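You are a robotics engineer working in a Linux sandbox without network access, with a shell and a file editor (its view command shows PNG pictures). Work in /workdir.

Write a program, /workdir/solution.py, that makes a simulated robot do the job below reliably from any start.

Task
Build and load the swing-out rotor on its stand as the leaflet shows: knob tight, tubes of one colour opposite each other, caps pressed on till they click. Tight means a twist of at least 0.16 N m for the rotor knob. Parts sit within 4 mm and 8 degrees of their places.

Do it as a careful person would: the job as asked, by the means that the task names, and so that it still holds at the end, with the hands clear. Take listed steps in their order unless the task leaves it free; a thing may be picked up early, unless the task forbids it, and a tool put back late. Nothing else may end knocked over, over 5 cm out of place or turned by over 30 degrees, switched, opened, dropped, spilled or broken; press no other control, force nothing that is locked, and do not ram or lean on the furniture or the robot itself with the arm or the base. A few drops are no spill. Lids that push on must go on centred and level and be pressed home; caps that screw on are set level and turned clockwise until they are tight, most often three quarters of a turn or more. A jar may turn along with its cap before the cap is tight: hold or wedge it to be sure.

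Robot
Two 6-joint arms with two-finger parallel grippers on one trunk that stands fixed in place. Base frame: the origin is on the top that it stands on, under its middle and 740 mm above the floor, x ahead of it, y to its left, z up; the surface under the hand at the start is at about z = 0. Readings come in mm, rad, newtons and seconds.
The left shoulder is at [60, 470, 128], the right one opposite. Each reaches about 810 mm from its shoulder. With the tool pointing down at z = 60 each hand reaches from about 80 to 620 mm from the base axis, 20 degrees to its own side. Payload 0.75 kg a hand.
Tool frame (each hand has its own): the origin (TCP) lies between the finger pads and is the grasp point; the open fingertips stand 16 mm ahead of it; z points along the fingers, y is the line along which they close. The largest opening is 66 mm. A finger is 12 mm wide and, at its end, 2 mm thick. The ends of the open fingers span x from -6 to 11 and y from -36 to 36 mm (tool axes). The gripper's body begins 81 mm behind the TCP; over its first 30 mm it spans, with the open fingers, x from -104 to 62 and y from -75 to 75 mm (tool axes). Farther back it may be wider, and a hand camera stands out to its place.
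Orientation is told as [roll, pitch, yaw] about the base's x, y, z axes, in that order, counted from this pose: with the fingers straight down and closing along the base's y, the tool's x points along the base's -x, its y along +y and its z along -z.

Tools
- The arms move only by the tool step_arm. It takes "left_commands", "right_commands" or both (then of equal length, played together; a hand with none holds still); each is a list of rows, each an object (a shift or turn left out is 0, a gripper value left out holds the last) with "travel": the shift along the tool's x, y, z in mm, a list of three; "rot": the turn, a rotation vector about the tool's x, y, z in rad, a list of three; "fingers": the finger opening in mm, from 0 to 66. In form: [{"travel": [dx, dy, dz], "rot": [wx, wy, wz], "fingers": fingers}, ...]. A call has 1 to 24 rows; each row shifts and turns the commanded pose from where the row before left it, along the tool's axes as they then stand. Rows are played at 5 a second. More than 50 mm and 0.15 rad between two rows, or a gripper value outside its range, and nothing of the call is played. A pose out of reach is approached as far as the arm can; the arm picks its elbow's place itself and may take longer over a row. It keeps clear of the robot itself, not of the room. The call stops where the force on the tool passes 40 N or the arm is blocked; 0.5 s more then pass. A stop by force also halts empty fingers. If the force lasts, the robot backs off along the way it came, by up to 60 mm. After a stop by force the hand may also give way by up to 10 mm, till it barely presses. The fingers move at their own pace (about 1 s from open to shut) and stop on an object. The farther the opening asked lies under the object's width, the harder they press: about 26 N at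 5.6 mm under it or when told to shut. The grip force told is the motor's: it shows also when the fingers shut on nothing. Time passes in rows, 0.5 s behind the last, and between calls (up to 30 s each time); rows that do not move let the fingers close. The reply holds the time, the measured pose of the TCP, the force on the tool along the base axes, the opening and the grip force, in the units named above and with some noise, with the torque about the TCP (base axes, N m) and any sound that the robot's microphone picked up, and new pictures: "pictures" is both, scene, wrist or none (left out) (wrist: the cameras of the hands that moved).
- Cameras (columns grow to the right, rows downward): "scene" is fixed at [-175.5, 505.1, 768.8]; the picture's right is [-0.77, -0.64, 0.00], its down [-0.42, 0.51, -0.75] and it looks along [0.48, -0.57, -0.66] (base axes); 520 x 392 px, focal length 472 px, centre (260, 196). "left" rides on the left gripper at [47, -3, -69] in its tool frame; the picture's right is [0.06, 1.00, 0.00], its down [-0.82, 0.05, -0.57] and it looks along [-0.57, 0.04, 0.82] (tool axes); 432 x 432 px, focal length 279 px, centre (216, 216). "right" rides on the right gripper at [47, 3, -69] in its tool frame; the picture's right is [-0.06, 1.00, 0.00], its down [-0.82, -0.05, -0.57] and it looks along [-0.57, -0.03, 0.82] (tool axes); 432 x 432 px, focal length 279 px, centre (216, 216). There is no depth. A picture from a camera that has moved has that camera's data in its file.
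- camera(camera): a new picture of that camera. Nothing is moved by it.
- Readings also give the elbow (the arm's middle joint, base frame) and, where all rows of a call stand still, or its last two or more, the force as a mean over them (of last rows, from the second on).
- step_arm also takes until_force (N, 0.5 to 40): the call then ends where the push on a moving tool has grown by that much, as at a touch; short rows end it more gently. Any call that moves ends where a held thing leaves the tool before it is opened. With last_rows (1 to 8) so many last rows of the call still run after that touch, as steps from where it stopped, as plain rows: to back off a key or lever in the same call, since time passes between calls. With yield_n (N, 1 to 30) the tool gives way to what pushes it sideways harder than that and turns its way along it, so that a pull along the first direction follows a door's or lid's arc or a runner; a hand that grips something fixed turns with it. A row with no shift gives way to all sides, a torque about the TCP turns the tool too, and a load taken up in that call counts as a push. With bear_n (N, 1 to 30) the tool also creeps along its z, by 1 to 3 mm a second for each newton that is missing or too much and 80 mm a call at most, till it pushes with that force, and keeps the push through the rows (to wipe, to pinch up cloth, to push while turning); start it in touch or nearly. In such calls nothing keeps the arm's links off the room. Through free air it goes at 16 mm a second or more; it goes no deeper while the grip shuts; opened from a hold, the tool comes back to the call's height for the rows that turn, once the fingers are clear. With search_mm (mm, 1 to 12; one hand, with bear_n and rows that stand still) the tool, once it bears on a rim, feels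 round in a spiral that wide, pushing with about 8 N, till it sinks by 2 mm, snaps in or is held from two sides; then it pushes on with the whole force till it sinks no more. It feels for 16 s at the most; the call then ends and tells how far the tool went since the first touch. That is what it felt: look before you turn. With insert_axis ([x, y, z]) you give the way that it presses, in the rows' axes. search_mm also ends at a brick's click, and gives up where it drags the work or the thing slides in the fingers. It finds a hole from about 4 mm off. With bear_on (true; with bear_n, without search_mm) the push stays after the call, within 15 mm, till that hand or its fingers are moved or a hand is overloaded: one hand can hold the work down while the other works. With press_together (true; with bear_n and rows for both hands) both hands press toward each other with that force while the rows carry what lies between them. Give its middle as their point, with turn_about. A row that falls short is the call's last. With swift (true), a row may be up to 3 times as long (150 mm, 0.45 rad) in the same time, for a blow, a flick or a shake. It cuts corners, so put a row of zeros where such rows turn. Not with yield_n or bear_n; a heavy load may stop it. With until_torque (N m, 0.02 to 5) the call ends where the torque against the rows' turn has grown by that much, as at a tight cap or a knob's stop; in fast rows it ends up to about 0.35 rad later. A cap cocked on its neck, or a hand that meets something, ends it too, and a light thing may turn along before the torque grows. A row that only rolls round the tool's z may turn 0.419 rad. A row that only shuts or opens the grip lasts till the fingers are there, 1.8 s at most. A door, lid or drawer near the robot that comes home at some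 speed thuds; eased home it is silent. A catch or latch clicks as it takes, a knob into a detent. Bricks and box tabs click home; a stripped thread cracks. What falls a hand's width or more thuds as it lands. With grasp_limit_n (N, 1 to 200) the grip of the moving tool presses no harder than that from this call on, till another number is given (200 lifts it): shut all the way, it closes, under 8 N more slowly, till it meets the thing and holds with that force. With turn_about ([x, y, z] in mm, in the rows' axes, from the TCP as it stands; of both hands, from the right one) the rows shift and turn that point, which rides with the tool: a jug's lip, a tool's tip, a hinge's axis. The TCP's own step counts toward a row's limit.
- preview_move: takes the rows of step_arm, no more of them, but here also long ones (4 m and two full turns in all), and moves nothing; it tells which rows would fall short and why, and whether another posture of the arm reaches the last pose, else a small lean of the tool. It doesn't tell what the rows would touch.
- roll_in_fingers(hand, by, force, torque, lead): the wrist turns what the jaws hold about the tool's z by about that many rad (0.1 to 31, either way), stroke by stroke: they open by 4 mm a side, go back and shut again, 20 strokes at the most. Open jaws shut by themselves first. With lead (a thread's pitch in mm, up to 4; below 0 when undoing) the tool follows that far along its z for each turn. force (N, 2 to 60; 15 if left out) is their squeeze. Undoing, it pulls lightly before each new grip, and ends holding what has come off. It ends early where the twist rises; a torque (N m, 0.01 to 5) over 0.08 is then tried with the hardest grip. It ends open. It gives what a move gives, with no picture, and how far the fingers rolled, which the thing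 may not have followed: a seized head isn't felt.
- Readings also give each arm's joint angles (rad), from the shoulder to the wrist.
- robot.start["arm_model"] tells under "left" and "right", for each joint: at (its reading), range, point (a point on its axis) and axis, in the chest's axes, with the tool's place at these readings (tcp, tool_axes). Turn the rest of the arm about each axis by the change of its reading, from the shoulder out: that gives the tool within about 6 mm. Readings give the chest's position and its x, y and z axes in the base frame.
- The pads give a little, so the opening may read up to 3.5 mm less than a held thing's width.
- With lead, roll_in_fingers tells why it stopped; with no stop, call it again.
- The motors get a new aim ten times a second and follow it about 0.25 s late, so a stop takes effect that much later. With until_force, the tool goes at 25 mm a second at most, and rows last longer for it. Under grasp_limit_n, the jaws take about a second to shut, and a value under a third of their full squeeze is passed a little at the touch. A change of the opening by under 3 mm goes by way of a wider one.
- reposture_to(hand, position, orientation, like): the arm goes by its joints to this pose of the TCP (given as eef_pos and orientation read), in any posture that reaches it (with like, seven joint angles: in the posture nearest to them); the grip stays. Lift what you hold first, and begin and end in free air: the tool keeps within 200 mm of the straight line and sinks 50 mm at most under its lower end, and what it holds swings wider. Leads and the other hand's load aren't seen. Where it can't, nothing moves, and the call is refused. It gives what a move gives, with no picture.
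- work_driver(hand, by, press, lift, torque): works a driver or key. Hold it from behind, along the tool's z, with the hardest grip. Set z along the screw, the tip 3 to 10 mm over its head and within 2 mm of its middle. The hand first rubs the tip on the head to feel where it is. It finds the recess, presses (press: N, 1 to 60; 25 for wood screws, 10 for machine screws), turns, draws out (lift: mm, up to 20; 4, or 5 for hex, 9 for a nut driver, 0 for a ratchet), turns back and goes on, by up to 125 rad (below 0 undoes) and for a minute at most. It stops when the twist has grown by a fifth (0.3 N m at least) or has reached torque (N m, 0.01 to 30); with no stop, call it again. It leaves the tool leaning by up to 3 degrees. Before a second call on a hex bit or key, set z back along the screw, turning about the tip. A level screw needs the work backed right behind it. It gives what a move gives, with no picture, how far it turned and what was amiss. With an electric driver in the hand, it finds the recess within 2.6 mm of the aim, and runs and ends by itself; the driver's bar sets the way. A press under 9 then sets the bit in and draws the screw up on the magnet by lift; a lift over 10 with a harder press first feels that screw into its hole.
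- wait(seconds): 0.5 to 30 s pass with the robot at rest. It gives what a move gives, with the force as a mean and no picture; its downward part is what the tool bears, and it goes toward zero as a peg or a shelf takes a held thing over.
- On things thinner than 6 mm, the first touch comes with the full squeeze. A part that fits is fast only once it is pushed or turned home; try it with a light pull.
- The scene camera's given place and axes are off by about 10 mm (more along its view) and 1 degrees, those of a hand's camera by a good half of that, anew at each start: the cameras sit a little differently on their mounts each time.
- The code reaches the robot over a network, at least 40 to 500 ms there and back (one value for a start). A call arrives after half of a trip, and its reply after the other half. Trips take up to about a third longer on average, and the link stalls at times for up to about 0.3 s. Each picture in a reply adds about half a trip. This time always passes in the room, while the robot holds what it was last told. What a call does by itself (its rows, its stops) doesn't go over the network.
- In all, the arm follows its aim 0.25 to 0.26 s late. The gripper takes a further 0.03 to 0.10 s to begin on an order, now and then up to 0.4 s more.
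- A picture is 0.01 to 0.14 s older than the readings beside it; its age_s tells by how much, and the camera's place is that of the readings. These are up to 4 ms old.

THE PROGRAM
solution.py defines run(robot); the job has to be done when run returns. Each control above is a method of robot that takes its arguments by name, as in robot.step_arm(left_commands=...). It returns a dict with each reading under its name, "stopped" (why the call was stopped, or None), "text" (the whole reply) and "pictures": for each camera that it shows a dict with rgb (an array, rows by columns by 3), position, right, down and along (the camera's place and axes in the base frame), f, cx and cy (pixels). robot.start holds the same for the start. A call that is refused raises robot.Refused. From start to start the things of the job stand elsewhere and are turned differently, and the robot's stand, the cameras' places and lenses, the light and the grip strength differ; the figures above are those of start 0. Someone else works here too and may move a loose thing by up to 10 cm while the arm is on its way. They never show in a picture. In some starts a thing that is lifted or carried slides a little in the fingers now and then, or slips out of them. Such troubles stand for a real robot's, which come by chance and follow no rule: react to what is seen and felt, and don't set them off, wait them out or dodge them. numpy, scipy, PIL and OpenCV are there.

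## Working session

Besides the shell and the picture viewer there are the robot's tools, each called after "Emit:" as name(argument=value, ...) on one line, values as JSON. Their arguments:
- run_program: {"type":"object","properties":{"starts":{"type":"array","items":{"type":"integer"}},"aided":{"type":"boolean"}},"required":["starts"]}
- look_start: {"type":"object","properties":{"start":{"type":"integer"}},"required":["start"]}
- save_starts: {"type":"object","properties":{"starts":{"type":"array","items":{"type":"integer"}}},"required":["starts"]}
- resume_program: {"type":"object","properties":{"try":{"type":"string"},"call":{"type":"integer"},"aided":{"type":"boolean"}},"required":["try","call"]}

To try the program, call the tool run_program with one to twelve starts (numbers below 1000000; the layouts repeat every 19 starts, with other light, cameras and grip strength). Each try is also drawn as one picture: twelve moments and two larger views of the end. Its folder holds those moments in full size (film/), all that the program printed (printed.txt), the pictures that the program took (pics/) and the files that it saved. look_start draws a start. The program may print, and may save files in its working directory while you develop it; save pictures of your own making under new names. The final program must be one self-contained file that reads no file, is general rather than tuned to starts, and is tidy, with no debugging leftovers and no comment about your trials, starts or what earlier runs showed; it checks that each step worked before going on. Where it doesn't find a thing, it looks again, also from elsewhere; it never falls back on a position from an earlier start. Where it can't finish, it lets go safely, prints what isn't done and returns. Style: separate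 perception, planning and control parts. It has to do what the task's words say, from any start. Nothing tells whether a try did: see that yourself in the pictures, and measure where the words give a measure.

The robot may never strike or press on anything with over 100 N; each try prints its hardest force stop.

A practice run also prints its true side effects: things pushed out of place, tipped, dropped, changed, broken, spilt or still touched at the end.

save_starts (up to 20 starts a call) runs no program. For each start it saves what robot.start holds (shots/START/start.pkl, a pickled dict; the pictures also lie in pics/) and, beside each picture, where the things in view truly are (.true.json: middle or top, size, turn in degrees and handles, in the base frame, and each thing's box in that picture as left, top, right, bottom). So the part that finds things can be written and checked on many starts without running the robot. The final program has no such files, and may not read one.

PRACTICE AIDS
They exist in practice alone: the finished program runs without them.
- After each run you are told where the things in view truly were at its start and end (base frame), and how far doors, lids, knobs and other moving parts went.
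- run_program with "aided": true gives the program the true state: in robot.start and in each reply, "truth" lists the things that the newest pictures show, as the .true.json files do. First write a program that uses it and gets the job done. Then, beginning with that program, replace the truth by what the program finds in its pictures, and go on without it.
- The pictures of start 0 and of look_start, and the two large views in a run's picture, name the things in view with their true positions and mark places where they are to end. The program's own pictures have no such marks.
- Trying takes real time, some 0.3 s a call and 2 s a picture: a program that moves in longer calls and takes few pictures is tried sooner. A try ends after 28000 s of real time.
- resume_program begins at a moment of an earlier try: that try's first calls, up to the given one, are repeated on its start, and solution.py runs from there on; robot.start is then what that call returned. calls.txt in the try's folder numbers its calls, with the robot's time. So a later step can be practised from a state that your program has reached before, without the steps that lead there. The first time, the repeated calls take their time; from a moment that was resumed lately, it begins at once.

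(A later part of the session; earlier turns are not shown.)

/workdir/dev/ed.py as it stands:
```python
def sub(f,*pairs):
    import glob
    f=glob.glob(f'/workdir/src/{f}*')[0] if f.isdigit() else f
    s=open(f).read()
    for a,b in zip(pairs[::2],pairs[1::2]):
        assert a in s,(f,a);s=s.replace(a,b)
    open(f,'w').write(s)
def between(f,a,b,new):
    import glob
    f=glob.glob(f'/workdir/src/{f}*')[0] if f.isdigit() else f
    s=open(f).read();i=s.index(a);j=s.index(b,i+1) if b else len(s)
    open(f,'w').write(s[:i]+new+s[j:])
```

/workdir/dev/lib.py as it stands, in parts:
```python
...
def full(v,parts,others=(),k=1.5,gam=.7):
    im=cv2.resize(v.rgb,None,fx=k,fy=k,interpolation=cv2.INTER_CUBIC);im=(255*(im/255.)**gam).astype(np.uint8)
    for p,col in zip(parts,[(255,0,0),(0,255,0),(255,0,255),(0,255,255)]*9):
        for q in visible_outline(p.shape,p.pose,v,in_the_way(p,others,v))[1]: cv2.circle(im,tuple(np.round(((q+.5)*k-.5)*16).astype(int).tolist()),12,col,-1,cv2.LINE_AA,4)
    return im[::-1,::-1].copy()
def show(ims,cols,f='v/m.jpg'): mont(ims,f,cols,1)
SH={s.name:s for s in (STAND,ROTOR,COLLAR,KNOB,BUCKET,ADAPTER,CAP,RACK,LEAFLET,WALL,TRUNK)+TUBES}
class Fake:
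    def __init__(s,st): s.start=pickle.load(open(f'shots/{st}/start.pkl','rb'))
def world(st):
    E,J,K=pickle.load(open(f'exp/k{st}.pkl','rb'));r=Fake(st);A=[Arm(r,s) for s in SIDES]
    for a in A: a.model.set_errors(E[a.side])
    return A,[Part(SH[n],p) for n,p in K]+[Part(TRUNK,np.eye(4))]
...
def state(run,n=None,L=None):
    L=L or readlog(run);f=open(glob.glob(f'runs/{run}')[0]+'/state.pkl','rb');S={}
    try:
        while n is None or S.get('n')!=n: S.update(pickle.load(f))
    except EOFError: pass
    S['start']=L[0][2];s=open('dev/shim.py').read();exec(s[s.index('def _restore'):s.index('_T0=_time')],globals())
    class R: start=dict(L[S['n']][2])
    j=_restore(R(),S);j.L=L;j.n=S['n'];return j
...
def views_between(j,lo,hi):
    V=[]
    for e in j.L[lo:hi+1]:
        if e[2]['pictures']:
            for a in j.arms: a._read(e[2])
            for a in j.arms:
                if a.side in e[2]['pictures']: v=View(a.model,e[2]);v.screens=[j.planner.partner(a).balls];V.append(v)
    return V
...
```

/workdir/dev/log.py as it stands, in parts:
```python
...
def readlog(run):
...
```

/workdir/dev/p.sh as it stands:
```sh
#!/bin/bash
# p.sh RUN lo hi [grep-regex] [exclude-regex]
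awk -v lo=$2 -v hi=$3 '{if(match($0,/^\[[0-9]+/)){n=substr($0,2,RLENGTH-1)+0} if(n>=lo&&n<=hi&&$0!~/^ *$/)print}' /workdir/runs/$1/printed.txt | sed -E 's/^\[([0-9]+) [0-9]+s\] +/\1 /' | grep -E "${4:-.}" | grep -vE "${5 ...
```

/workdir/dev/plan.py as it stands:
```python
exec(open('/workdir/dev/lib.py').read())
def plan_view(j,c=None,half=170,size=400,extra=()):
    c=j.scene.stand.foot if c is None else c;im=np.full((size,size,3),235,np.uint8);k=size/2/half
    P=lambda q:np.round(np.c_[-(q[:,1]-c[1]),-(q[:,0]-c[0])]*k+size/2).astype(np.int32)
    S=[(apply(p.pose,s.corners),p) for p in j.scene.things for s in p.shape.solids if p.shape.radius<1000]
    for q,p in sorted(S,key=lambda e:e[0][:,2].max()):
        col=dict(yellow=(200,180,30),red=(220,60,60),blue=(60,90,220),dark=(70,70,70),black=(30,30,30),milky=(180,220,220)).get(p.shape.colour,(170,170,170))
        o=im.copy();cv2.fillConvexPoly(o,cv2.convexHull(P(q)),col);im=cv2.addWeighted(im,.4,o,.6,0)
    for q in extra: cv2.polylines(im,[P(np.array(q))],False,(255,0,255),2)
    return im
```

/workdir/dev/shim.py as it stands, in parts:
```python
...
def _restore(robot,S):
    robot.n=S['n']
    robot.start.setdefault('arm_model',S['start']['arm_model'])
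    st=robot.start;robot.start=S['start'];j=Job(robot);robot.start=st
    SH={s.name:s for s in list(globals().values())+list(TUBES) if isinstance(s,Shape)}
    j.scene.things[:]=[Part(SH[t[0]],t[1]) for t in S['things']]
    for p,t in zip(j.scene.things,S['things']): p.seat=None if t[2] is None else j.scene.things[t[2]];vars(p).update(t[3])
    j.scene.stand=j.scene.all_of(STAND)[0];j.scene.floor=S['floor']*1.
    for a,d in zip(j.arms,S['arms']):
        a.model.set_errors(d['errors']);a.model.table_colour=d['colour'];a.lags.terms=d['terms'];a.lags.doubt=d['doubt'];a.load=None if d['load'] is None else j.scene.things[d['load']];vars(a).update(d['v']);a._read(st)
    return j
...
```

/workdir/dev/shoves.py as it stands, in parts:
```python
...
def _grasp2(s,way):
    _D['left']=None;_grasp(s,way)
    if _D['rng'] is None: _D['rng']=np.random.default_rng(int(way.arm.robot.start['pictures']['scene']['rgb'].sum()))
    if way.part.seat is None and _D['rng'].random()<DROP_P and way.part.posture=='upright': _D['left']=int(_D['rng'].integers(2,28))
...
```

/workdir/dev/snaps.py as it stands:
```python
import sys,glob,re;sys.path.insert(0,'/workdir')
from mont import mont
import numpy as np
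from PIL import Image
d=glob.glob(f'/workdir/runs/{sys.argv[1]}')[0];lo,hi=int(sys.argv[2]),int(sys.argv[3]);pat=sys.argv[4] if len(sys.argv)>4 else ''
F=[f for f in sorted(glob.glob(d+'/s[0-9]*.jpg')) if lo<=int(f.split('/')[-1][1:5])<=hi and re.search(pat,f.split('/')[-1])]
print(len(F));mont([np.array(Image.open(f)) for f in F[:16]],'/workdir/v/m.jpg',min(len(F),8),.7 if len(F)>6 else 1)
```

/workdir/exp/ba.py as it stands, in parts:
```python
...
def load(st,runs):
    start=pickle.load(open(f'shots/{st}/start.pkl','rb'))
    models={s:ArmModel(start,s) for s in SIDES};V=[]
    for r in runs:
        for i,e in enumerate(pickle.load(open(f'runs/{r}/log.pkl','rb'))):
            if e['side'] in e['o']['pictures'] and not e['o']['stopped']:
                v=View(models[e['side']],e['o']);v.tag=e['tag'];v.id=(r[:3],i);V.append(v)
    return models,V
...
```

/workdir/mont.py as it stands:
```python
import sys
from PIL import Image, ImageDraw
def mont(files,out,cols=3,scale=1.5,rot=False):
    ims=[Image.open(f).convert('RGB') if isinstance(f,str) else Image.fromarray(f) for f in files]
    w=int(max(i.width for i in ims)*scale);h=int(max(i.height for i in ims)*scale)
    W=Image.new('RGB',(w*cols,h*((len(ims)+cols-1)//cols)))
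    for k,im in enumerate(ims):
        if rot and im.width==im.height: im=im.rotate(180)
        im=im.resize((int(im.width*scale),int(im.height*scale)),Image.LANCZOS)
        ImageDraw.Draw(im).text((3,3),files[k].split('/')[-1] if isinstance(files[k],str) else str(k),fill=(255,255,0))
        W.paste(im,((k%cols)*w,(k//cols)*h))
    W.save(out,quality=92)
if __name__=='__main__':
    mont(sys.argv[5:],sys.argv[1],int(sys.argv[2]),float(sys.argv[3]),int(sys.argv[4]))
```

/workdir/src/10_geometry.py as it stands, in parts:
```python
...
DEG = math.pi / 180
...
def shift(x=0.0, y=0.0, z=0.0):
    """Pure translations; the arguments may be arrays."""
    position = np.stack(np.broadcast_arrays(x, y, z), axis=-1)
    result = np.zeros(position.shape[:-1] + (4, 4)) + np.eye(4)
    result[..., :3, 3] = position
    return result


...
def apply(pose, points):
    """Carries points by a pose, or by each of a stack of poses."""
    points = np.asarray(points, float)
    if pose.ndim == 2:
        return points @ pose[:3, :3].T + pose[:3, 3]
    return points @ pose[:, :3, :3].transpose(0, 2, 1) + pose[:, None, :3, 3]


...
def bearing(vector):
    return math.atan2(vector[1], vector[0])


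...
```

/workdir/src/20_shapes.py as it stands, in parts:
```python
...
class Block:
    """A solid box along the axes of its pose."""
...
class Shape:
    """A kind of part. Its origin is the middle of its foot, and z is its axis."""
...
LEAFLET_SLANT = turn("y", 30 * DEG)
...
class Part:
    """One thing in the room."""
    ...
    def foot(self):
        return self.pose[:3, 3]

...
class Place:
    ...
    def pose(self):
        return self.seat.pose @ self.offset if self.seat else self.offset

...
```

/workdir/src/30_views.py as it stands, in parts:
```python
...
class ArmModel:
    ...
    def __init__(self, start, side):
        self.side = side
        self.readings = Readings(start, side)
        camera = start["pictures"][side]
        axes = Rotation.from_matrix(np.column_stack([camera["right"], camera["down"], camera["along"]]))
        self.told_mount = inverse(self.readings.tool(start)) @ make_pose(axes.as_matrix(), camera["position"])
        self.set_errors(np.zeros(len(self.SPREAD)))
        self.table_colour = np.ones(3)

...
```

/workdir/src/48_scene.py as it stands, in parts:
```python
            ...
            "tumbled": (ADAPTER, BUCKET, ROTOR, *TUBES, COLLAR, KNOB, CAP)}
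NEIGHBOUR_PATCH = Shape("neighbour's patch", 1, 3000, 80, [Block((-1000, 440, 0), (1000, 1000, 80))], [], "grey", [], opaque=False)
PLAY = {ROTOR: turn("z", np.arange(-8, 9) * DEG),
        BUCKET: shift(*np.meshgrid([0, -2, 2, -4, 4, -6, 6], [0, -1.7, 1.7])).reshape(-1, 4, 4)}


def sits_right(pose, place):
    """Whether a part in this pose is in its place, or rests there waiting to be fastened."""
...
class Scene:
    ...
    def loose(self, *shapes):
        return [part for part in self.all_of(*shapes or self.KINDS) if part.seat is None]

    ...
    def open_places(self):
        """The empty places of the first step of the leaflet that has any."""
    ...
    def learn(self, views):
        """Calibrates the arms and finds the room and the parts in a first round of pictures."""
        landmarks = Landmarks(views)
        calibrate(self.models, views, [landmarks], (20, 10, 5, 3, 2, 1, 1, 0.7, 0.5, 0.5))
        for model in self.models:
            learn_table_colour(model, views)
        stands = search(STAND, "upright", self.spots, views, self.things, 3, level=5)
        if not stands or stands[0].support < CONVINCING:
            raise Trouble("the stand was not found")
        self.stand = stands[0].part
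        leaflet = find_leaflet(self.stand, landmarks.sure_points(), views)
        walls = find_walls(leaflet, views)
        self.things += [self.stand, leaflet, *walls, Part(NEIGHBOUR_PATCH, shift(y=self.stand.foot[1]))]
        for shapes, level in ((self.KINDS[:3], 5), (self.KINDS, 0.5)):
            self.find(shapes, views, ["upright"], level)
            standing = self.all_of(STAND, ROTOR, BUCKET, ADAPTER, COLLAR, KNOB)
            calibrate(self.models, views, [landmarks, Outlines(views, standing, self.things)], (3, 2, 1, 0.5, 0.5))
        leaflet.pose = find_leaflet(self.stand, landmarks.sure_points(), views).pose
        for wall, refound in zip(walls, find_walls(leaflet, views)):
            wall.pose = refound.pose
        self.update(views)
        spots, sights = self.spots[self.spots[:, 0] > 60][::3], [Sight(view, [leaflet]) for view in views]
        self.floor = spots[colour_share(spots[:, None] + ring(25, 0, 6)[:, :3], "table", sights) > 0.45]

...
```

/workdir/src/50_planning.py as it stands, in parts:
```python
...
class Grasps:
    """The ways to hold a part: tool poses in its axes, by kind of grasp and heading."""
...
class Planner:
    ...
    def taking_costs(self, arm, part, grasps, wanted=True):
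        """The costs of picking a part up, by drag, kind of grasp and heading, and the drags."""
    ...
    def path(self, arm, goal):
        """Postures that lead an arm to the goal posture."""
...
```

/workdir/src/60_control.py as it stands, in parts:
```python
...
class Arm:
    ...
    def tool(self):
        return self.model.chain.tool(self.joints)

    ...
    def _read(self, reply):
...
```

View /workdir/runs/021_start75/film.png

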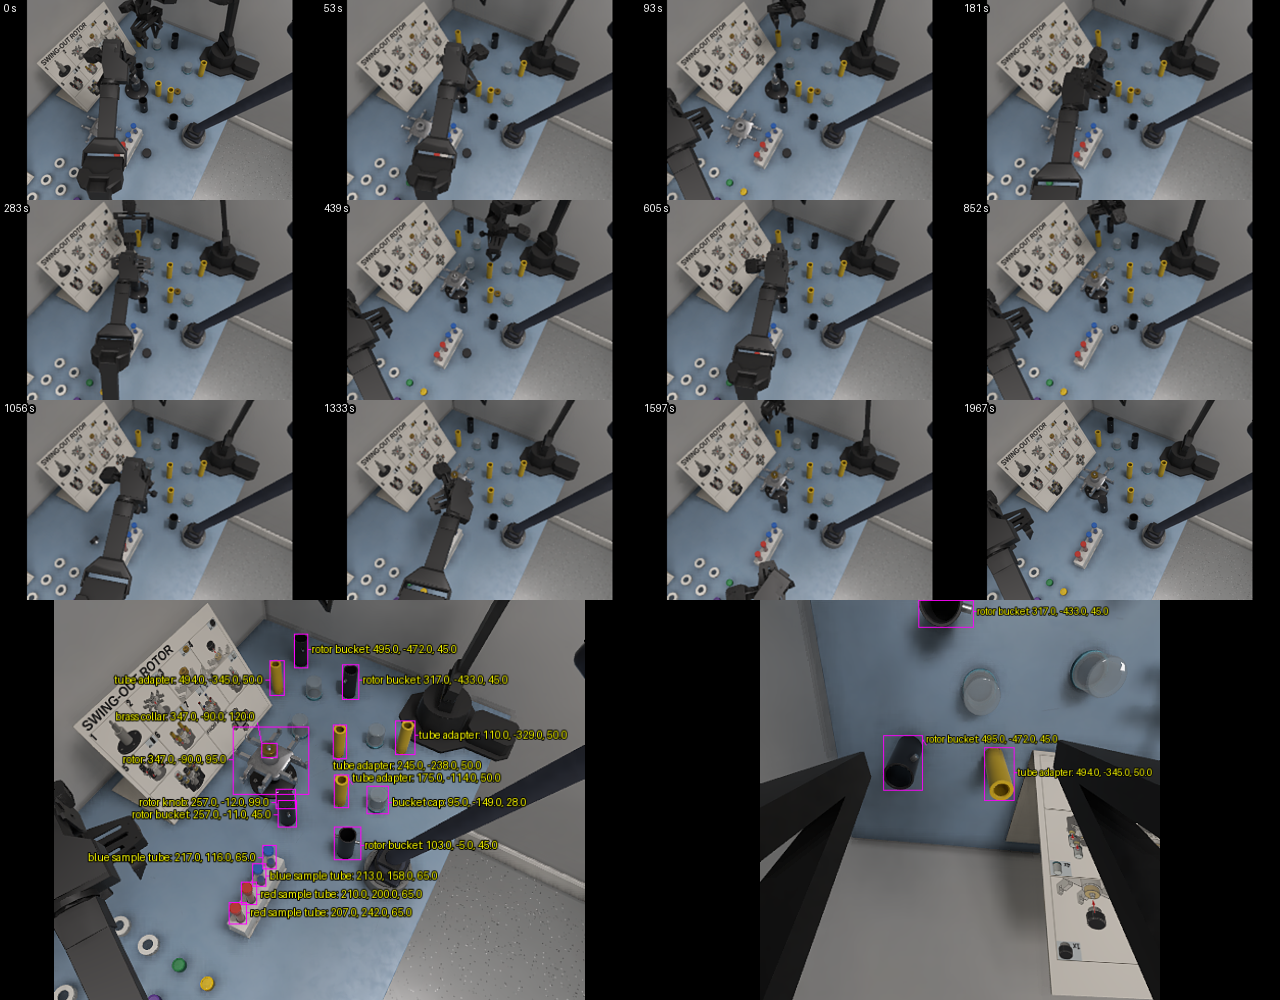

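```bash
cd /workdir; cat > /tmp/t5.py <<'EOF'
exec(open('/workdir/dev/plan.py').read())
L=readlog('021_start75')
seen={}
for i,e in enumerate(L):
    for t in e[2].get('truth') or []:
        if 'leaflet' in t['name']:
            k=(t['name'],tuple(np.round(np.array(t['centre'])/3)))
            if k not in seen: seen[k]=1;print(i,t)
j=state('021_start75',None,L);a=j.arms[0]
for i,e in enumerate(L):
    a._read(e[2]);b=a.balls;m=(b.centres[:,0]>330)&(b.centres[:,1]>330)
    if m.any() and (b.centres[m,0].max()>440 or b.centres[m,2].min()<200): print(i,a.tool[:3,3],b.centres[m].max(0),b.centres[m,2].min(),e[2]['left_force'])
EOF
OMP_NUM_THREADS=1 python /tmp/t5.py | cut -c1-300; python - <<'EOF'
import json,glob
N={}
for f in glob.glob('/workdir/shots/*/pics/*.true.json'):
    d=json.load(open(f))
    for t in (d if isinstance(d,list) else d.get('things',[])):
        N.setdefault(t['name'],[]).append(t)
for k,v in N.items(): print(k,len(v),v[0].get('centre'))
EOF
```

```text
693 [569.26 296.77 176.27] [623.77 413.39 360.53] 208.60057427389924 [-9.4, 1.2, -2.3]
694 [569.35 296.67 175.97] [617.12 413.33 360.23] 208.30162831956324 [-8.7, 0.7, -1.5]
710 [570.77 324.32 131.96] [575.07 386.32 353.52] 116.70033117069465 [1.7, -0.6, 2.6]
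711 [570.7  324.4  131.47] [575.   386.41 353.29] 116.20823953215974 [1.5, 0.4, 2.4]
714 [589.49 433.81 154.69] [627.99 530.26 355.98] 139.61124350196945 [-26.0, -4.2, 13.4]
715 [592.59 437.1  155.97] [629.81 532.84 355.9 ] 140.43286712799502 [-5.1, 0.0, 5.8]
716 [592.28 435.96 154.91] [628.83 532.29 355.96] 139.3961044548459 [-3.8, -2.1, 16.1]
717 [591.65 436.59 153.08] [628.13 532.29 355.68] 137.68269525272603 [-4.4, -1.3, 15.6]
718 [589.67 444.12 137.87] [627.91 538.09 349.33] 122.43475336738742 [-3.6, -0.9, 6.1]
719 [589.67 444.12 137.87] [627.91 538.09 349.33] 122.43475336738742 [-3.1, -1.0, 6.1]
720 [589.69 444.35 137.88] [627.84 538.26 349.37] 122.43873026446019 [-2.7, -1.2, 5.1]
721 [589.69 444.35 137.88] [627.84 538.26 349.37] 122.43873026446019 [-3.3, -1.3, 5.3]
722 [589.69 444.35 137.88] [627.84 538.26 349.37] 122.43873026446019 [-2.3, -0.9, 5.6]
723 [589.69 444.45 137.88] [627.83 538.35 349.37] 122.4384670043183 [-3.4, 0.2, 5.7]
724 [589.69 444.55 137.88] [627.83 538.44 349.37] 122.43820415853051 [-3.2, -1.0, 6.1]
725 [589.81 445.23 137.76] [627.91 539.1  349.25] 122.32682190091691 [-3.5, -1.6, 6.3]
726 [589.81 445.23 137.76] [627.91 539.1  349.25] 122.32682190091691 [-3.4, -0.4, 6.4]
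rotor 57 [416.0, 113.0, 19.0]
brass collar 57 [163.0, -44.0, 6.0]
rotor bucket 228 [318.0, -574.0, 45.0]
tube adapter 228 [357.0, -215.0, 50.0]
red sample tube 108 [218.0, 162.0, 65.0]
blue sample tube 114 [191.0, 83.0, 65.0]
rotor knob 54 [173.0, -177.0, 14.0]
bucket cap 66 [292.0, -386.0, 28.0]
```

```bash
cd /workdir; cat > /tmp/t5.py <<'EOF'
exec(open('/workdir/dev/plan.py').read())
I=[]
for st in range(19):
    p=f'shots/{st}/start.pkl'
    s=pickle.load(open(p,'rb'));im=s['pictures']['scene']['rgb'];im=(255*(im/255.)**.8).astype(np.uint8)[60:,:260].copy();cv2.putText(im,str(st),(5,20),0,.7,(255,255,0),2);I.append(im)
show(I,7)
L=readlog('021_start75');j=state('021_start75',None,L)
print([(p.shape.name,p.foot) for p in j.scene.things if p.shape.radius>50])
V=views_between(j,685,732);V=[v for v in V if v.model.side=='left'];print([v.eye for v in V])
show([full(v,[],k=.8) for v in V],4,'v/m2.jpg')
EOF
OMP_NUM_THREADS=1 python /tmp/t5.py | cut -c1-900
```

```text
[('trunk', array([0., 0., 0.])), ('stand', array([347.16, -88.03,  -0.15])), ('leaflet', array([472.74, -76.65,  -0.  ])), ('wall', array([692.74, -76.72,  -0.  ])), ('wall', array([ 472.56, -584.65,   -0.  ])), ("neighbour's patch", array([  0.  , -88.49,   0.  ])), ('rotor', array([347.3 , -88.73,  76.35])), ('rack', array([213.14, 181.81,  -0.1 ]))]
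[array([440.69, 211.07, 254.13]), array([546.37, 364.05, 224.31]), array([367.35, 102.39, 186.58]), array([ 52.51, 187.72, 267.5 ]), array([245.16,  90.09, 225.06]), array([499.98, 319.66, 180.27]), array([547.18, 201.86, 179.81]), array([548.79, 502.93, 187.23]), array([399.1 , 109.81, 220.17])]
```

View /workdir/v/m.jpg

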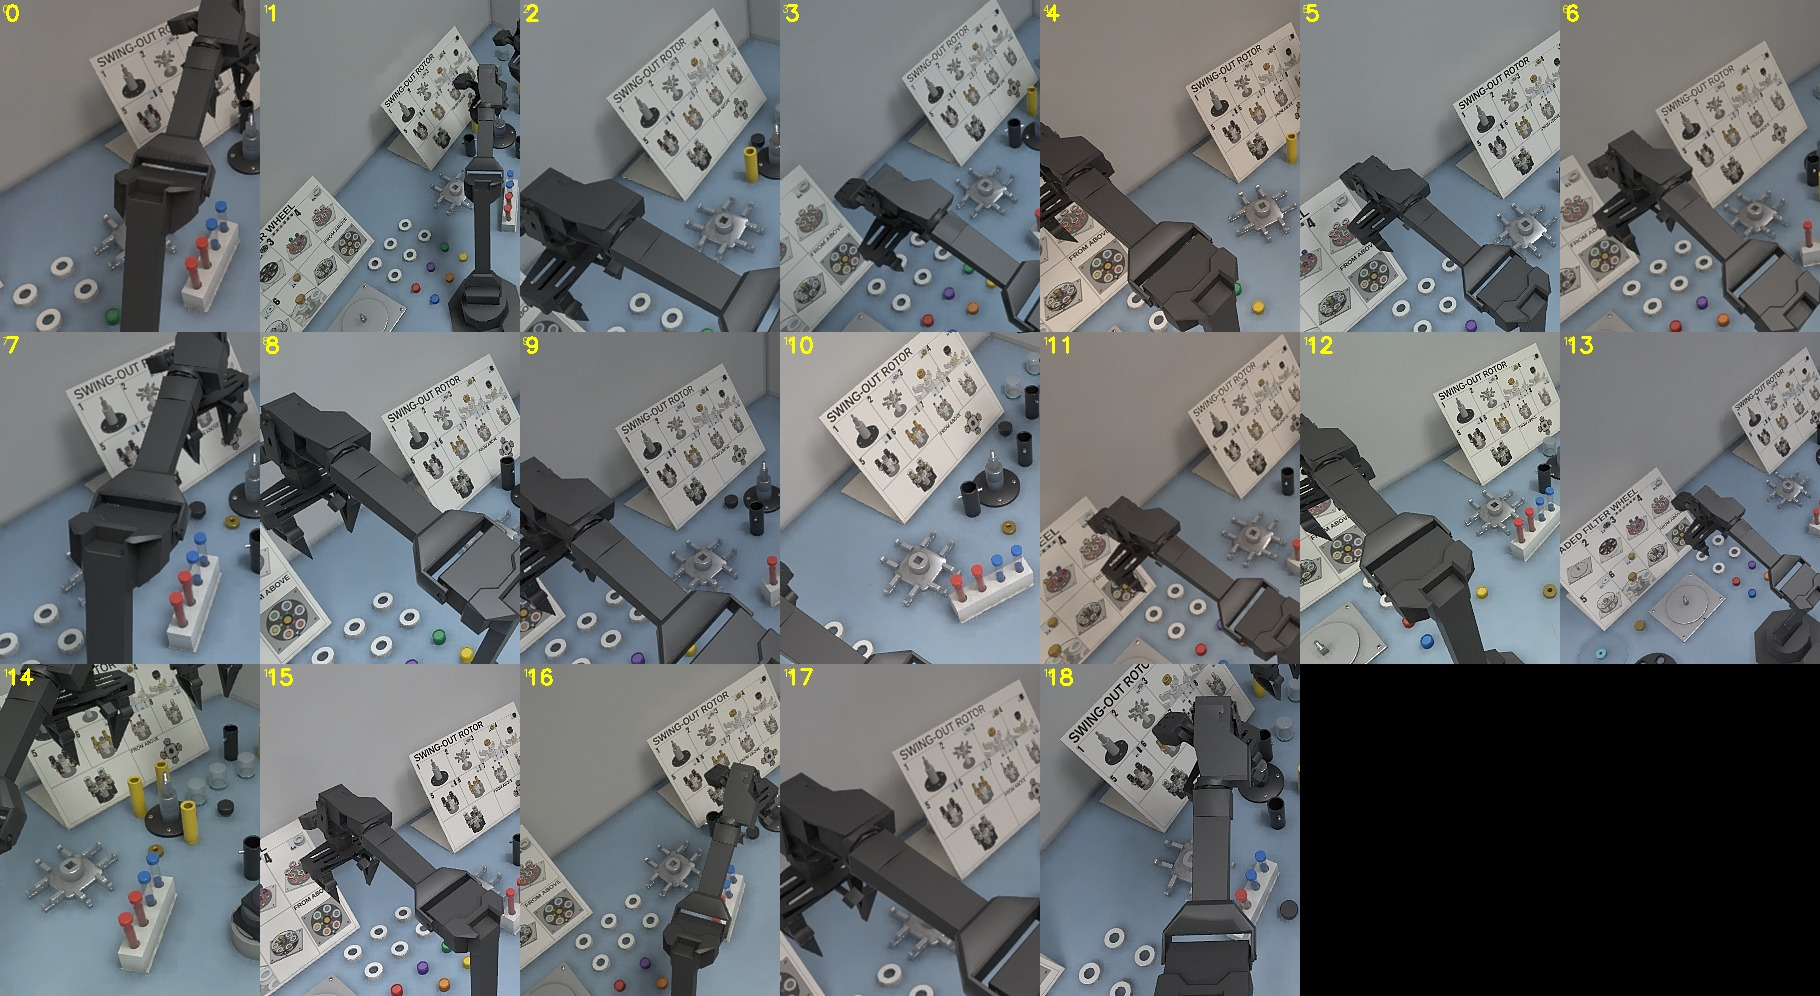

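View /workdir/v/m2.jpg

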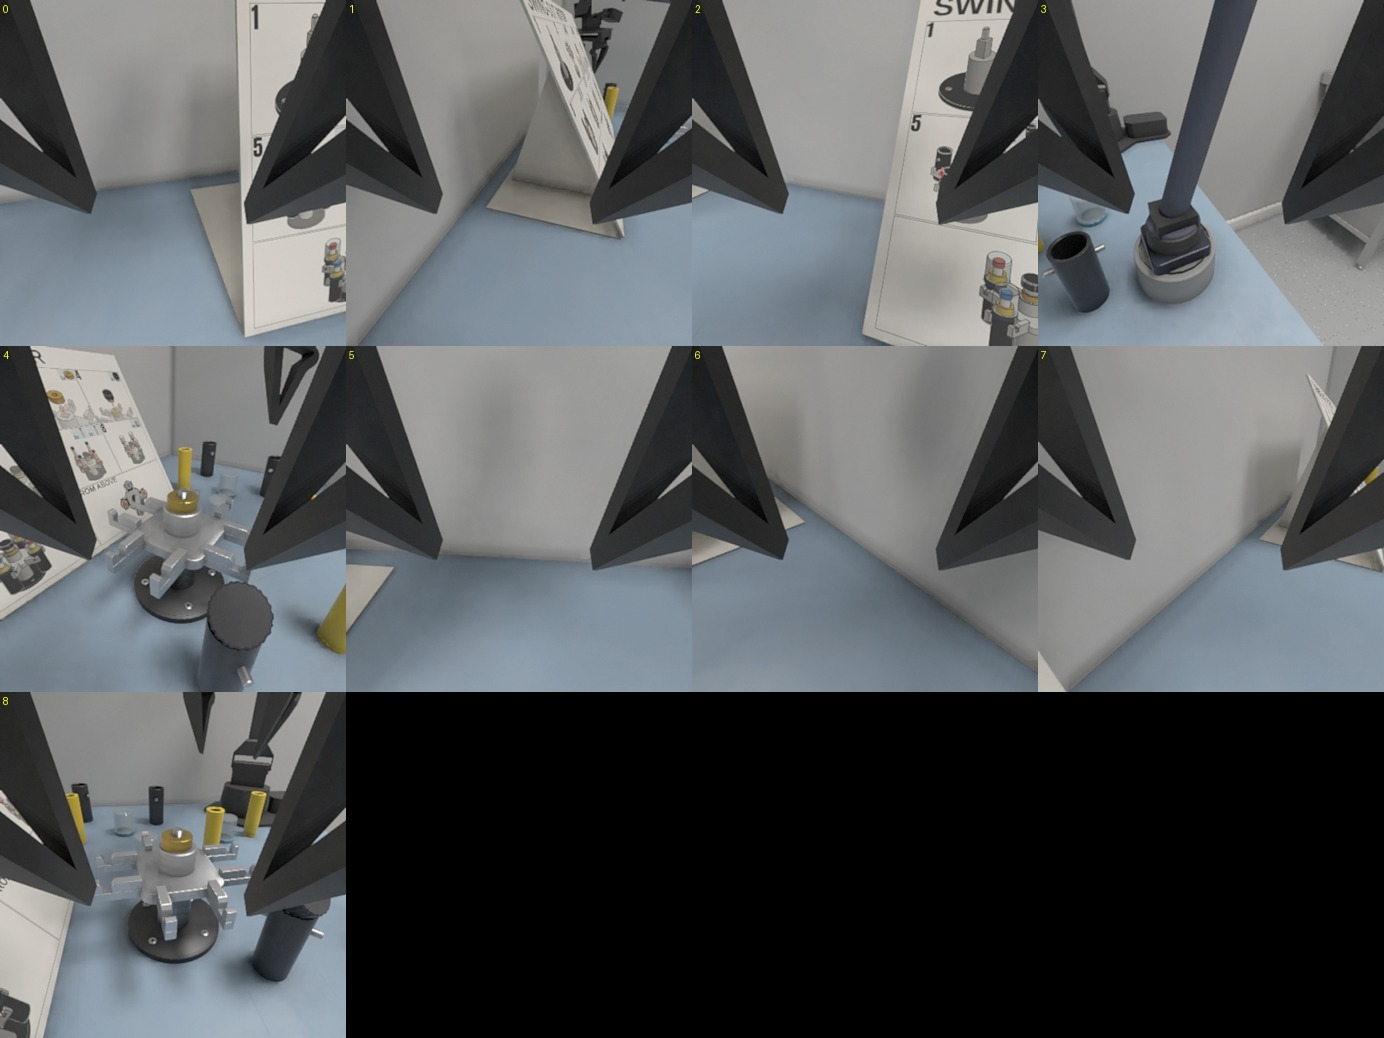

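```bash
cd /workdir; cat > /tmp/t5.py <<'EOF'
exec(open('/workdir/dev/plan.py').read())
I=[]
for st in (1,3,4,5,8,11,12,13,15,16):
    s=pickle.load(open(f'shots/{st}/start.pkl','rb'));P=s['pictures']['scene'];im=cv2.resize((255*(P['rgb']/255.)**.8).astype(np.uint8),None,fx=2,fy=2)
    E,J,K=pickle.load(open(f'exp/k{st}.pkl','rb'));lf=[p for n,p in K if n=='leaflet'][0];sd=[p for n,p in K if n=='stand'][0]
    R=np.array([P['right'],P['down'],P['along']]);print(st,lf[:2,3],sd[:2,3],round(bearing(lf[:,0])/DEG,1))
    for dy,col in((0,(255,0,0)),(800,(0,255,0))):
        c=apply(lf@shift(y=dy)@LEAFLET_SLANT,[(0,-210,7),(0,210,7),(0,210,307),(0,-210,307)]);q=(c-P['position'])@R.T;q=(q[:,:2]/q[:,2:]*P['f']+[P['cx'],P['cy']])*2
        cv2.polylines(im,[q.astype(np.int32)],True,col,1)
    im=cv2.resize(im[120:,:520],None,fx=.7,fy=.7);cv2.putText(im,str(st),(25,30),0,.7,(255,255,0),2);I.append(im)
show(I,5)
EOF
OMP_NUM_THREADS=1 python /tmp/t5.py | cut -c1-900
```

```text
1 [468.42 -52.32] [344.3  -88.49] 0.6
3 [ 522.77 -145.56] [ 395.83 -143.28] 0.6
4 [ 427.55 -121.82] [ 297.03 -142.58] -0.4
5 [462.99 -73.03] [347.47 -91.3 ] 0.3
8 [422.29 -88.22] [299.4  -87.85] 0.2
11 [ 518.45 -133.03] [ 392.96 -136.55] 1.0
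12 [ 525.74 -118.74] [ 399.2  -136.02] 2.4
13 [ 520.52 -190.57] [ 397.15 -190.24] -0.0
15 [ 525.81 -134.13] [ 398.98 -137.73] -1.6
16 [ 521.77 -158.95] [ 398.56 -142.89] -0.5
```

View /workdir/v/m.jpg

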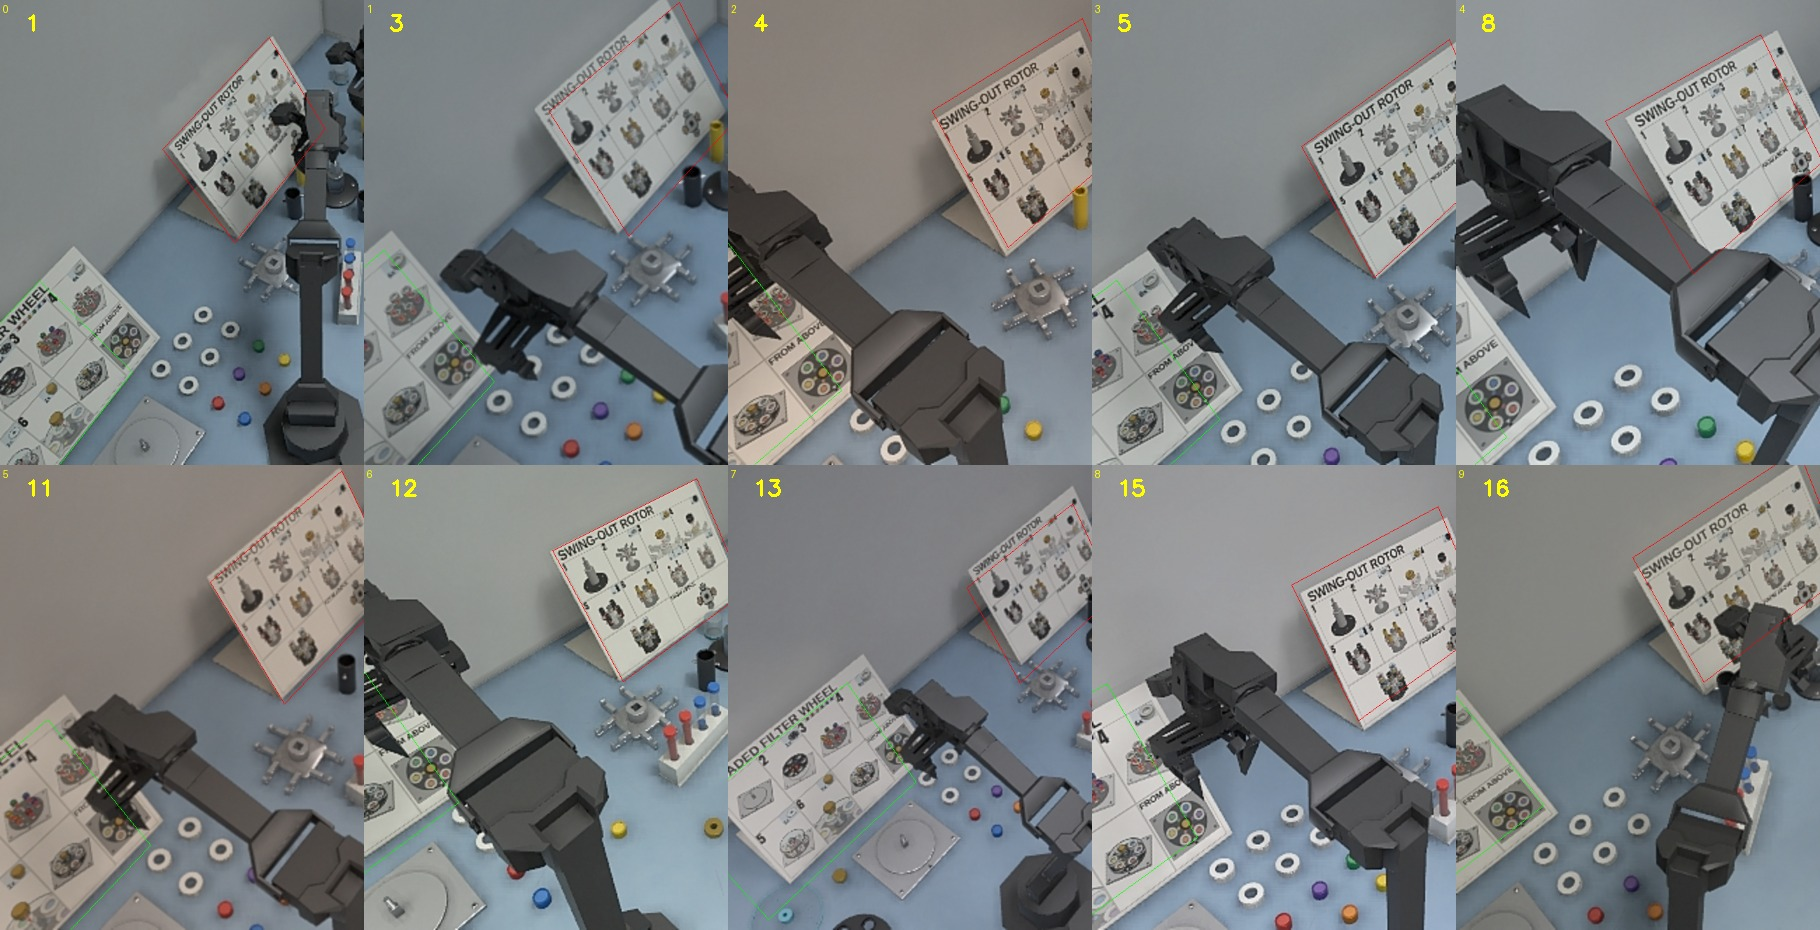

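```bash
cd /workdir; cat > /tmp/e.py <<'EOF'
exec(open('/workdir/dev/ed.py').read())
between('48','NEIGHBOUR_PATCH = ','PLAY = ','')
sub('48','Part(NEIGHBOUR_PATCH, shift(y=self.stand.foot[1]))','Part(NEXT_WORKPLACE, shift(leaflet.foot[0], self.stand.foot[1]))')
sub('20','''"grey", [], opaque=False)
''','''"grey", [], opaque=False)
# The small parts and the leaflet of another job, to the left of this one.
NEXT_WORKPLACE = Shape("next workplace", 1, 3000, 280,
                       [Block((-1000, 440, 0), (1000, 1200, 80)), Block((-20, 520, 0), (300, 1200, 320), LEAFLET_SLANT)],
                       [], "grey", [], opaque=False)
''')
sub('/workdir/dev/shim.py',"    j.scene.things[:]=[Part(SH[t[0]]","    SH[\"neighbour's patch\"]=Shape('np',1,3000,80,[Block((-1000,440,0),(1000,1000,80))],[],'grey',[],opaque=False)\n    j.scene.things[:]=[Part(SH[t[0]]")
EOF
python /tmp/e.py
cat > /tmp/t4.py <<'EOF'
exec(open('/workdir/dev/plan.py').read())
def stuck(run,n):
    f=f'exp/stuck_{run}_{n}.pkl'
    if not os.path.exists(f): L=readlog(run);pickle.dump([(None,None,e[2]) if i in(0,n) else None for i,e in enumerate(L[:n+1])],open(f,'wb'))
    return state(run,n,pickle.load(open(f,'rb')))
CASES=(('021_start76',819),('021_start76',908),('021_start78',1406),('021_start78',1495),('021_start79',655),('021_start79',744))
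if __name__=='__main__':
  I=[]
  for run,n in CASES:
    j=stuck(run,n);p=[p for p in j.scene.loose(*[q.shape for q in j.scene.open_places()]) if p.posture=='lying'][0];G=Grasps(p)
    print(run,p.shape.name,p.middle,p.pose[:3,2],p.perched,[j.planner.taking_costs(a,p,G)[0].min() for a in j.arms])
    I.append(plan_view(j,p.middle,200))
  show(I,3)
EOF
OMP_NUM_THREADS=1 python /tmp/t4.py
```

```text
021_start76 adapter [ 435.96 -214.18   13.9 ] [ 0.06 -1.    0.  ] False [np.float64(inf), np.float64(5.049389113377101)]
021_start76 adapter [ 436.3  -186.12   13.57] [ 0.04 -1.   -0.  ] False [np.float64(inf), np.float64(inf)]
021_start78 adapter [ 462.63 -157.85   14.41] [0.86 0.51 0.02] False [np.float64(inf), np.float64(inf)]
021_start78 adapter [ 465.07 -140.38   14.81] [ 0.88  0.48 -0.02] False [np.float64(inf), np.float64(inf)]
021_start79 adapter [ 436.77 -253.97   14.29] [0.49 0.87 0.  ] False [np.float64(inf), np.float64(inf)]
021_start79 adapter [ 450.23 -226.89   14.27] [-0.45 -0.89 -0.01] False [np.float64(inf), np.float64(inf)]
```

View /workdir/v/m.jpg

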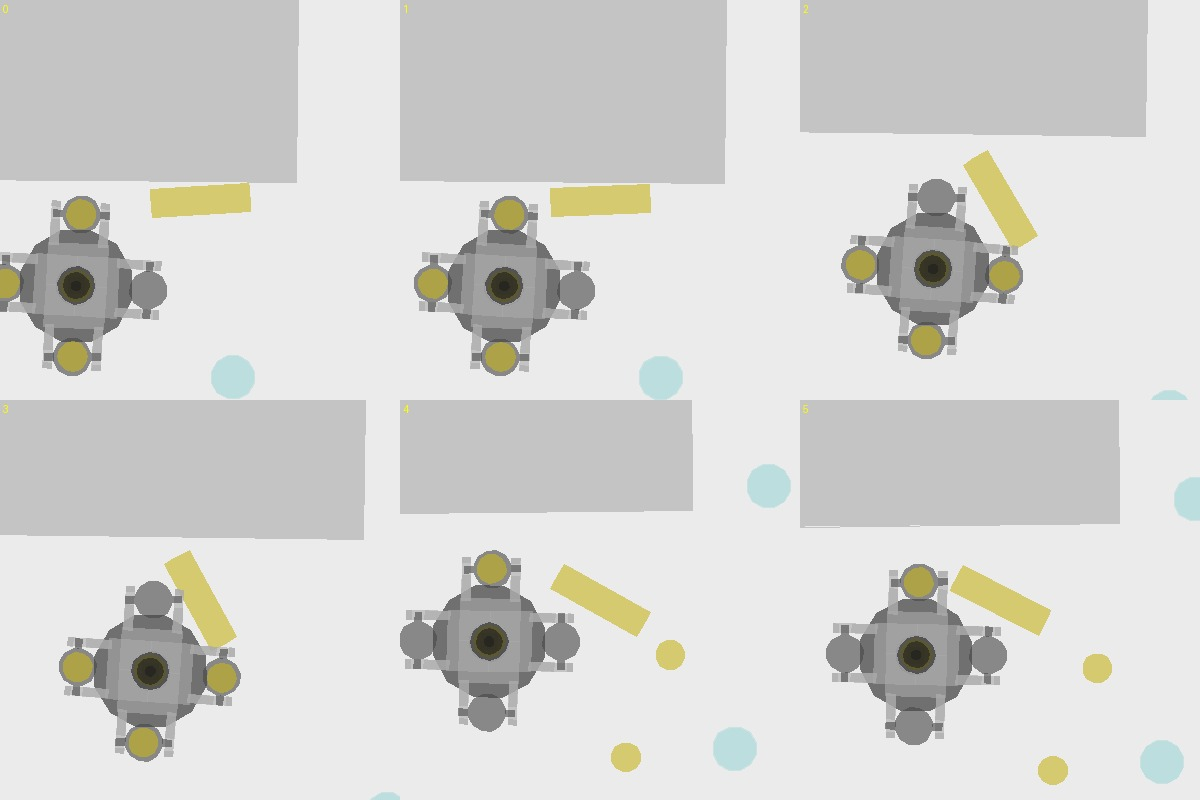

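```bash
cd /workdir; W=200 dev/p.sh 021_start79 228 262; echo; W=150 dev/p.sh 021_start81 1110 1150;  W=200 dev/p.sh 021_start81 1278 1305;  W=260 dev/p.sh 021_start75 640 735 missing
```

```text
228 PUT (-1.3 0.6 1.4 0.0 -0.0 -0.1) 0.78
228 TAKE rotor (416.9 110.5 19.2) lean 0 right tilt 30 cost 2.82 to (396.0 -142.8 76.2)
232 refit (-0.6 -0.5 0.2 0.0 0.0 0.0) 0.80 209
235 at grasp (0.2 0.3 -0.1 -0.2 0.1 0.1)
236 closed 38.50 30.00 (0.9 1.4 0.2 0.1 -0.2 0.2)
237 SURPRISE right 13.22 False True
  !! 239 step_arm ['stopped in row 6 (right hand): the force on the tool passed its limit at 40 N (the readings are from after the stop); the commanded pose is now the measured one']
239 TROUBLE in hand the right arm was stopped: stopped in row 6 (right hand): the force on the tool passed its limit at 40 N (the readings are from after the stop); the commanded pose is now the measu
242 SURPRISE right 16.44 True True
244 held (-2.9 0.5 1.3 -0.9 -10.5 -0.6) 0.81 88 38.50
247 held (0.0 0.2 0.1 -0.5 0.1 -0.1) 0.84 88 38.50
248 moved 16.00 (0.2 0.6 1.7 0.3 -0.1 0.3) F [0.8, 1.1, -1.6]
249 moved -1.50 (-0.8 -0.5 2.4 0.1 0.2 -0.2) F [-3.4, -8.5, 0.7]
251 SURPRISE right 10.85 False False
254 PUT (-0.3 -0.4 0.2 -0.0 0.0 -0.5) 0.81
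Trouble: the right arm was stopped: stopped in row 6 (right hand): the force on the tool passed its limit at 40 N (the readings are from after the stop); the commanded pose is now the measured one

1110 held (0.1 -0.0 0.2 0.2 0.6 0.4) 0.81 89 41.80
  !! 1111 step_arm ['heard: snap']
1111 press 12 (0.4 0.8 80.5) [0.9, -0.2, 16.6]
1112 skew -0.39
1117 seat rotor (0.0 -0.0 -0.3 0.0 0.0 0.2) 0.83 210
1117 seat bucket (0.1 -2.0 0.0 0.0 0.0 0.1) 0.62 119
1117 SETTLE cap (-0.2 2.4 0.2) 0.34 0.79 144
1117 TAKE cap (560.7 -363.2 25.9) lean 0 right tilt 0 cost 1.22 to (275.1 -91.2 101.7)
1121 refit (-3.4 -0.6 -0.0 -0.0 -0.0 0.0) 0.69 70
1124 at grasp (-0.4 0.3 -0.2 -0.0 0.2 -0.1)
1125 closed 41.70 32.60 (-0.9 0.4 -2.7 -0.0 0.2 0.1)
1131 held (1.4 -0.8 -1.5 0.3 1.3 -0.0) 0.61 106 41.70
1131 seat rotor (-0.1 -0.1 -0.2 0.0 0.0 0.0) 0.81 246
1131 seat bucket (0.1 -0.1 -0.0 -0.0 0.0 0.8) 0.80 132
1132 moved 158.40 (1.3 -0.1 -0.2 0.2 -0.3 -0.1) F [0.0, 1.5, 2.1]
1133 SURPRISE right 28.69 False True
1133 moved 115.40 (8.7 5.0 27.7 3.5 -2.3 -0.1) F [2.7, -0.4, 28.2]
1134 moved 166.40 (-0.6 -0.0 0.1 0.0 -0.0 0.0) F [-2.3, -5.9, -3.2]
1135 moved 158.40 (-1.1 0.4 0.2 0.0 0.1 -0.0) F [0.3, 1.2, 1.0]
1136 moved 115.40 (6.8 2.8 24.0 2.6 -1.7 -0.5) F [1.4, -0.5, 27.4]
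1137 moved 166.40 (-0.4 0.0 0.6 0.2 -0.1 0.1) F [-2.6, -5.7, -2.9]
1138 moved 158.40 (-0.4 0.3 0.2 0.0 0.0 0.0) F [0.1, 0.4, 1.4]
1139 moved 115.40 (5.6 3.7 23.9 2.4 -2.0 -0.0) F [2.7, 0.8, 27.4]
1140 moved 166.40 (-1.0 0.9 0.3 -0.1 -0.1 0.1) F [-2.9, -5.9, -3.2]
1141 moved 111.40 (8.3 4.2 27.0 3.1 -2.1 -0.2) F [2.5, -0.3, 30.0]
1141 BLOCKED
1142 moved 166.40 (-1.0 -0.0 0.0 0.1 0.0 -0.0) F [-2.4, -5.0, -2.4]
1146 held (-5.1 -0.4 -1.3 0.0 -9.2 -0.0) 0.54 102 40.10
1146 seat rotor (0.7 0.1 0.1 0.0 0.0 -0.9) 0.82 231
1146 seat bucket (-0.5 0.6 0.1 0.0 0.0 0.0) 0.82 132
1149 held (0.2 -0.1 -0.8 0.0 -0.1 0.0) 0.59 101 39.80
1150 moved 158.60 (0.1 -0.3 -1.4 -0.0 -0.1 -0.3) F [3.7, 7.1, 0.7]
1282 held (3.2 0.0 -7.1 0.0 -13.7 0.1) 0.66 90 40.30
1282 seat rotor (-0.3 -0.1 0.1 0.0 0.0 -0.2) 0.73 259
1282 seat bucket (-0.1 0.0 0.0 -0.0 -0.0 -0.1) 0.79 136
1285 held (-0.1 0.3 0.7 -0.0 3.0 -0.4) 0.71 100 40.30
1286 moved 159.00 (1.1 -1.0 -1.2 -0.4 -0.3 0.0) F [0.4, 2.8, -2.4]
1287 SURPRISE right 34.51 False True
1287 moved 116.00 (8.0 3.4 33.9 2.9 -3.6 -0.1) F [-0.5, -8.3, 27.7]
1288 moved 167.00 (0.1 0.9 0.0 -0.1 -0.3 0.3) F [0.5, -0.2, -3.3]
1289 moved 159.00 (-0.6 0.2 -2.0 -0.3 0.2 0.4) F [0.3, -1.3, 1.2]
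1290 moved 116.00 (9.3 3.6 33.1 2.8 -3.4 0.1) F [0.1, -6.0, 26.0]
1291 moved 167.00 (0.5 1.2 0.2 -0.1 -0.2 0.3) F [0.6, 0.6, -3.2]
1292 moved 159.00 (-0.2 0.0 -0.5 -0.1 0.1 0.3) F [1.1, 0.1, 1.9]
1293 moved 116.00 (8.5 3.6 33.5 2.8 -3.6 -0.0) F [0.9, -5.5, 27.2]
1294 moved 167.00 (0.2 1.1 -0.4 -0.1 -0.3 0.4) F [0.7, 0.5, -4.4]
1295 moved 112.00 (9.9 4.4 36.8 3.0 -3.8 0.2) F [2.0, -6.4, 29.9]
1295 BLOCKED
1296 moved 167.00 (0.1 1.1 -0.9 -0.1 -0.0 0.3) F [0.1, 0.1, -3.9]
1300 held (-0.3 -0.2 -3.9 0.1 -12.5 0.8) 0.75 97 40.00
1300 seat rotor (0.2 0.0 0.0 0.0 -0.0 -0.3) 0.76 229
1300 seat bucket (0.1 -0.1 -0.0 -0.0 -0.0 -0.3) 0.85 135
1300 TROUBLE in hand the cap has turned too far in the fingers
  !! 1302 step_arm ['stopped in row 11 (right hand): the force on the tool passed its limit at 48 N (the readings are from after the stop); the commanded pose is now the measured one']
Trouble: the right arm was stopped: stopped in row 11 (right hand): the force on the tool passed its limit at 48 N (the readings are from after the stop); the commanded pose is now the measured one
  !! 1303 step_arm ['heard: thud']
662 missing ['knob'] [('bucket', 258, -9, 46, 0, (0.62), (0.52)), ('knob', 258, -10, 93, 13, (0.52), (0.47)), ('knob', 236, 127, 19, 90, (0.47), (0.38))]
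668 missing ['knob'] [('knob', 258, -10, 93, 19, (0.48), (0.43)), ('knob', 236, 127, 19, 91, (0.48), (0.39)), ('knob', 375, -96, 19, 90, (0.45), (0.26))]
676 missing ['knob'] [('knob', 258, -8, 104, 168, (0.5), (0.46)), ('knob', 236, 126, 19, 90, (0.48), (0.39)), ('knob', 593, -295, 79, 43, (0.55), (0.34))]
682 missing ['knob'] [('knob', 258, -10, 93, 14, (0.5), (0.45)), ('knob', 236, 126, 19, 90, (0.48), (0.39)), ('knob', 112, -381, 14, 0, (0.37), (0.33))]
690 missing ['knob'] [('knob', 258, -10, 99, 40, (0.79), (0.73)), ('bucket', 258, -9, 46, 0, (0.62), (0.52)), ('knob', 237, 123, 19, 91, (0.47), (0.37))]
696 missing ['knob'] [('knob', 258, -10, 93, 13, (0.52), (0.47)), ('knob', 237, 123, 19, 91, (0.47), (0.37)), ('knob', 365, -126, 9, 26, (0.47), (0.37))]
703 missing ['knob'] [('knob', 258, -10, 99, 41, (0.8), (0.73)), ('knob', 237, 123, 19, 91, (0.47), (0.37)), ('knob', 517, -483, 14, 180, (0.36), (0.3))]
709 missing ['knob'] [('bucket', 258, -9, 45, 0, (0.61), (0.52)), ('bucket', 258, -9, 46, 0, (0.6), (0.52)), ('knob', 258, -10, 94, 16, (0.51), (0.47))]
717 missing ['knob'] [('bucket', 258, -9, 45, 0, (0.61), (0.52)), ('bucket', 258, -9, 47, 1, (0.59), (0.52)), ('knob', 258, -10, 94, 16, (0.5), (0.46))]
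724 missing ['knob'] [('bucket', 103, -3, 47, 0, (0.62), (0.59)), ('bucket', 104, -3, 45, 2, (0.6), (0.58)), ('knob', 104, -4, 76, 8, (0.59), (0.55))]
```

```bash
cd /workdir; python dev/snaps.py 021_start81 1118 1150; W=200 dev/p.sh 021_start81 800 1005 'NB|STOCK|gone|missing'; W=200 dev/p.sh 021_start81 1303 1470 'NB|STOCK|gone|TAKE|missing'
```

```text
4
802 NB drop cap
884 STOCK [('cap', 410, -484, 27, 0), ('cap', 287, -226, 26, 0), ('cap', 531, -471, 27, 0), ('cap', 560, -363, 27, 0)]
920 NB drop cap
1002 STOCK [('cap', 410, -484, 27, 0), ('cap', 561, -363, 26, 0), ('cap', 274, -275, 22, 92)]
1002 NB ok cap[274,-274,22]t93
1002 NB SHOVE cap (274.3 -275.0 22.0) right (-28.9 19.8 0.0) 1.25
1384 gone cap (231.2 -112.0 135.5) 0.23 549
1384 STOCK [('cap', 410, -484, 27, 0), ('cap', 257, -190, 22, 92)]
1384 TAKE cap (256.6 -189.6 21.6) lean 92 right tilt 90 cost 1.89 to (258.2 -258.2 22.0)
1404 TAKE cap (409.8 -483.9 27.0) lean 0 right tilt 0 cost 1.16 to (275.4 -88.3 102.0)
1429 TAKE cap (282.0 -268.9 21.9) lean 89 right tilt 40 cost 3.87 to (346.3 -162.4 102.0)
```

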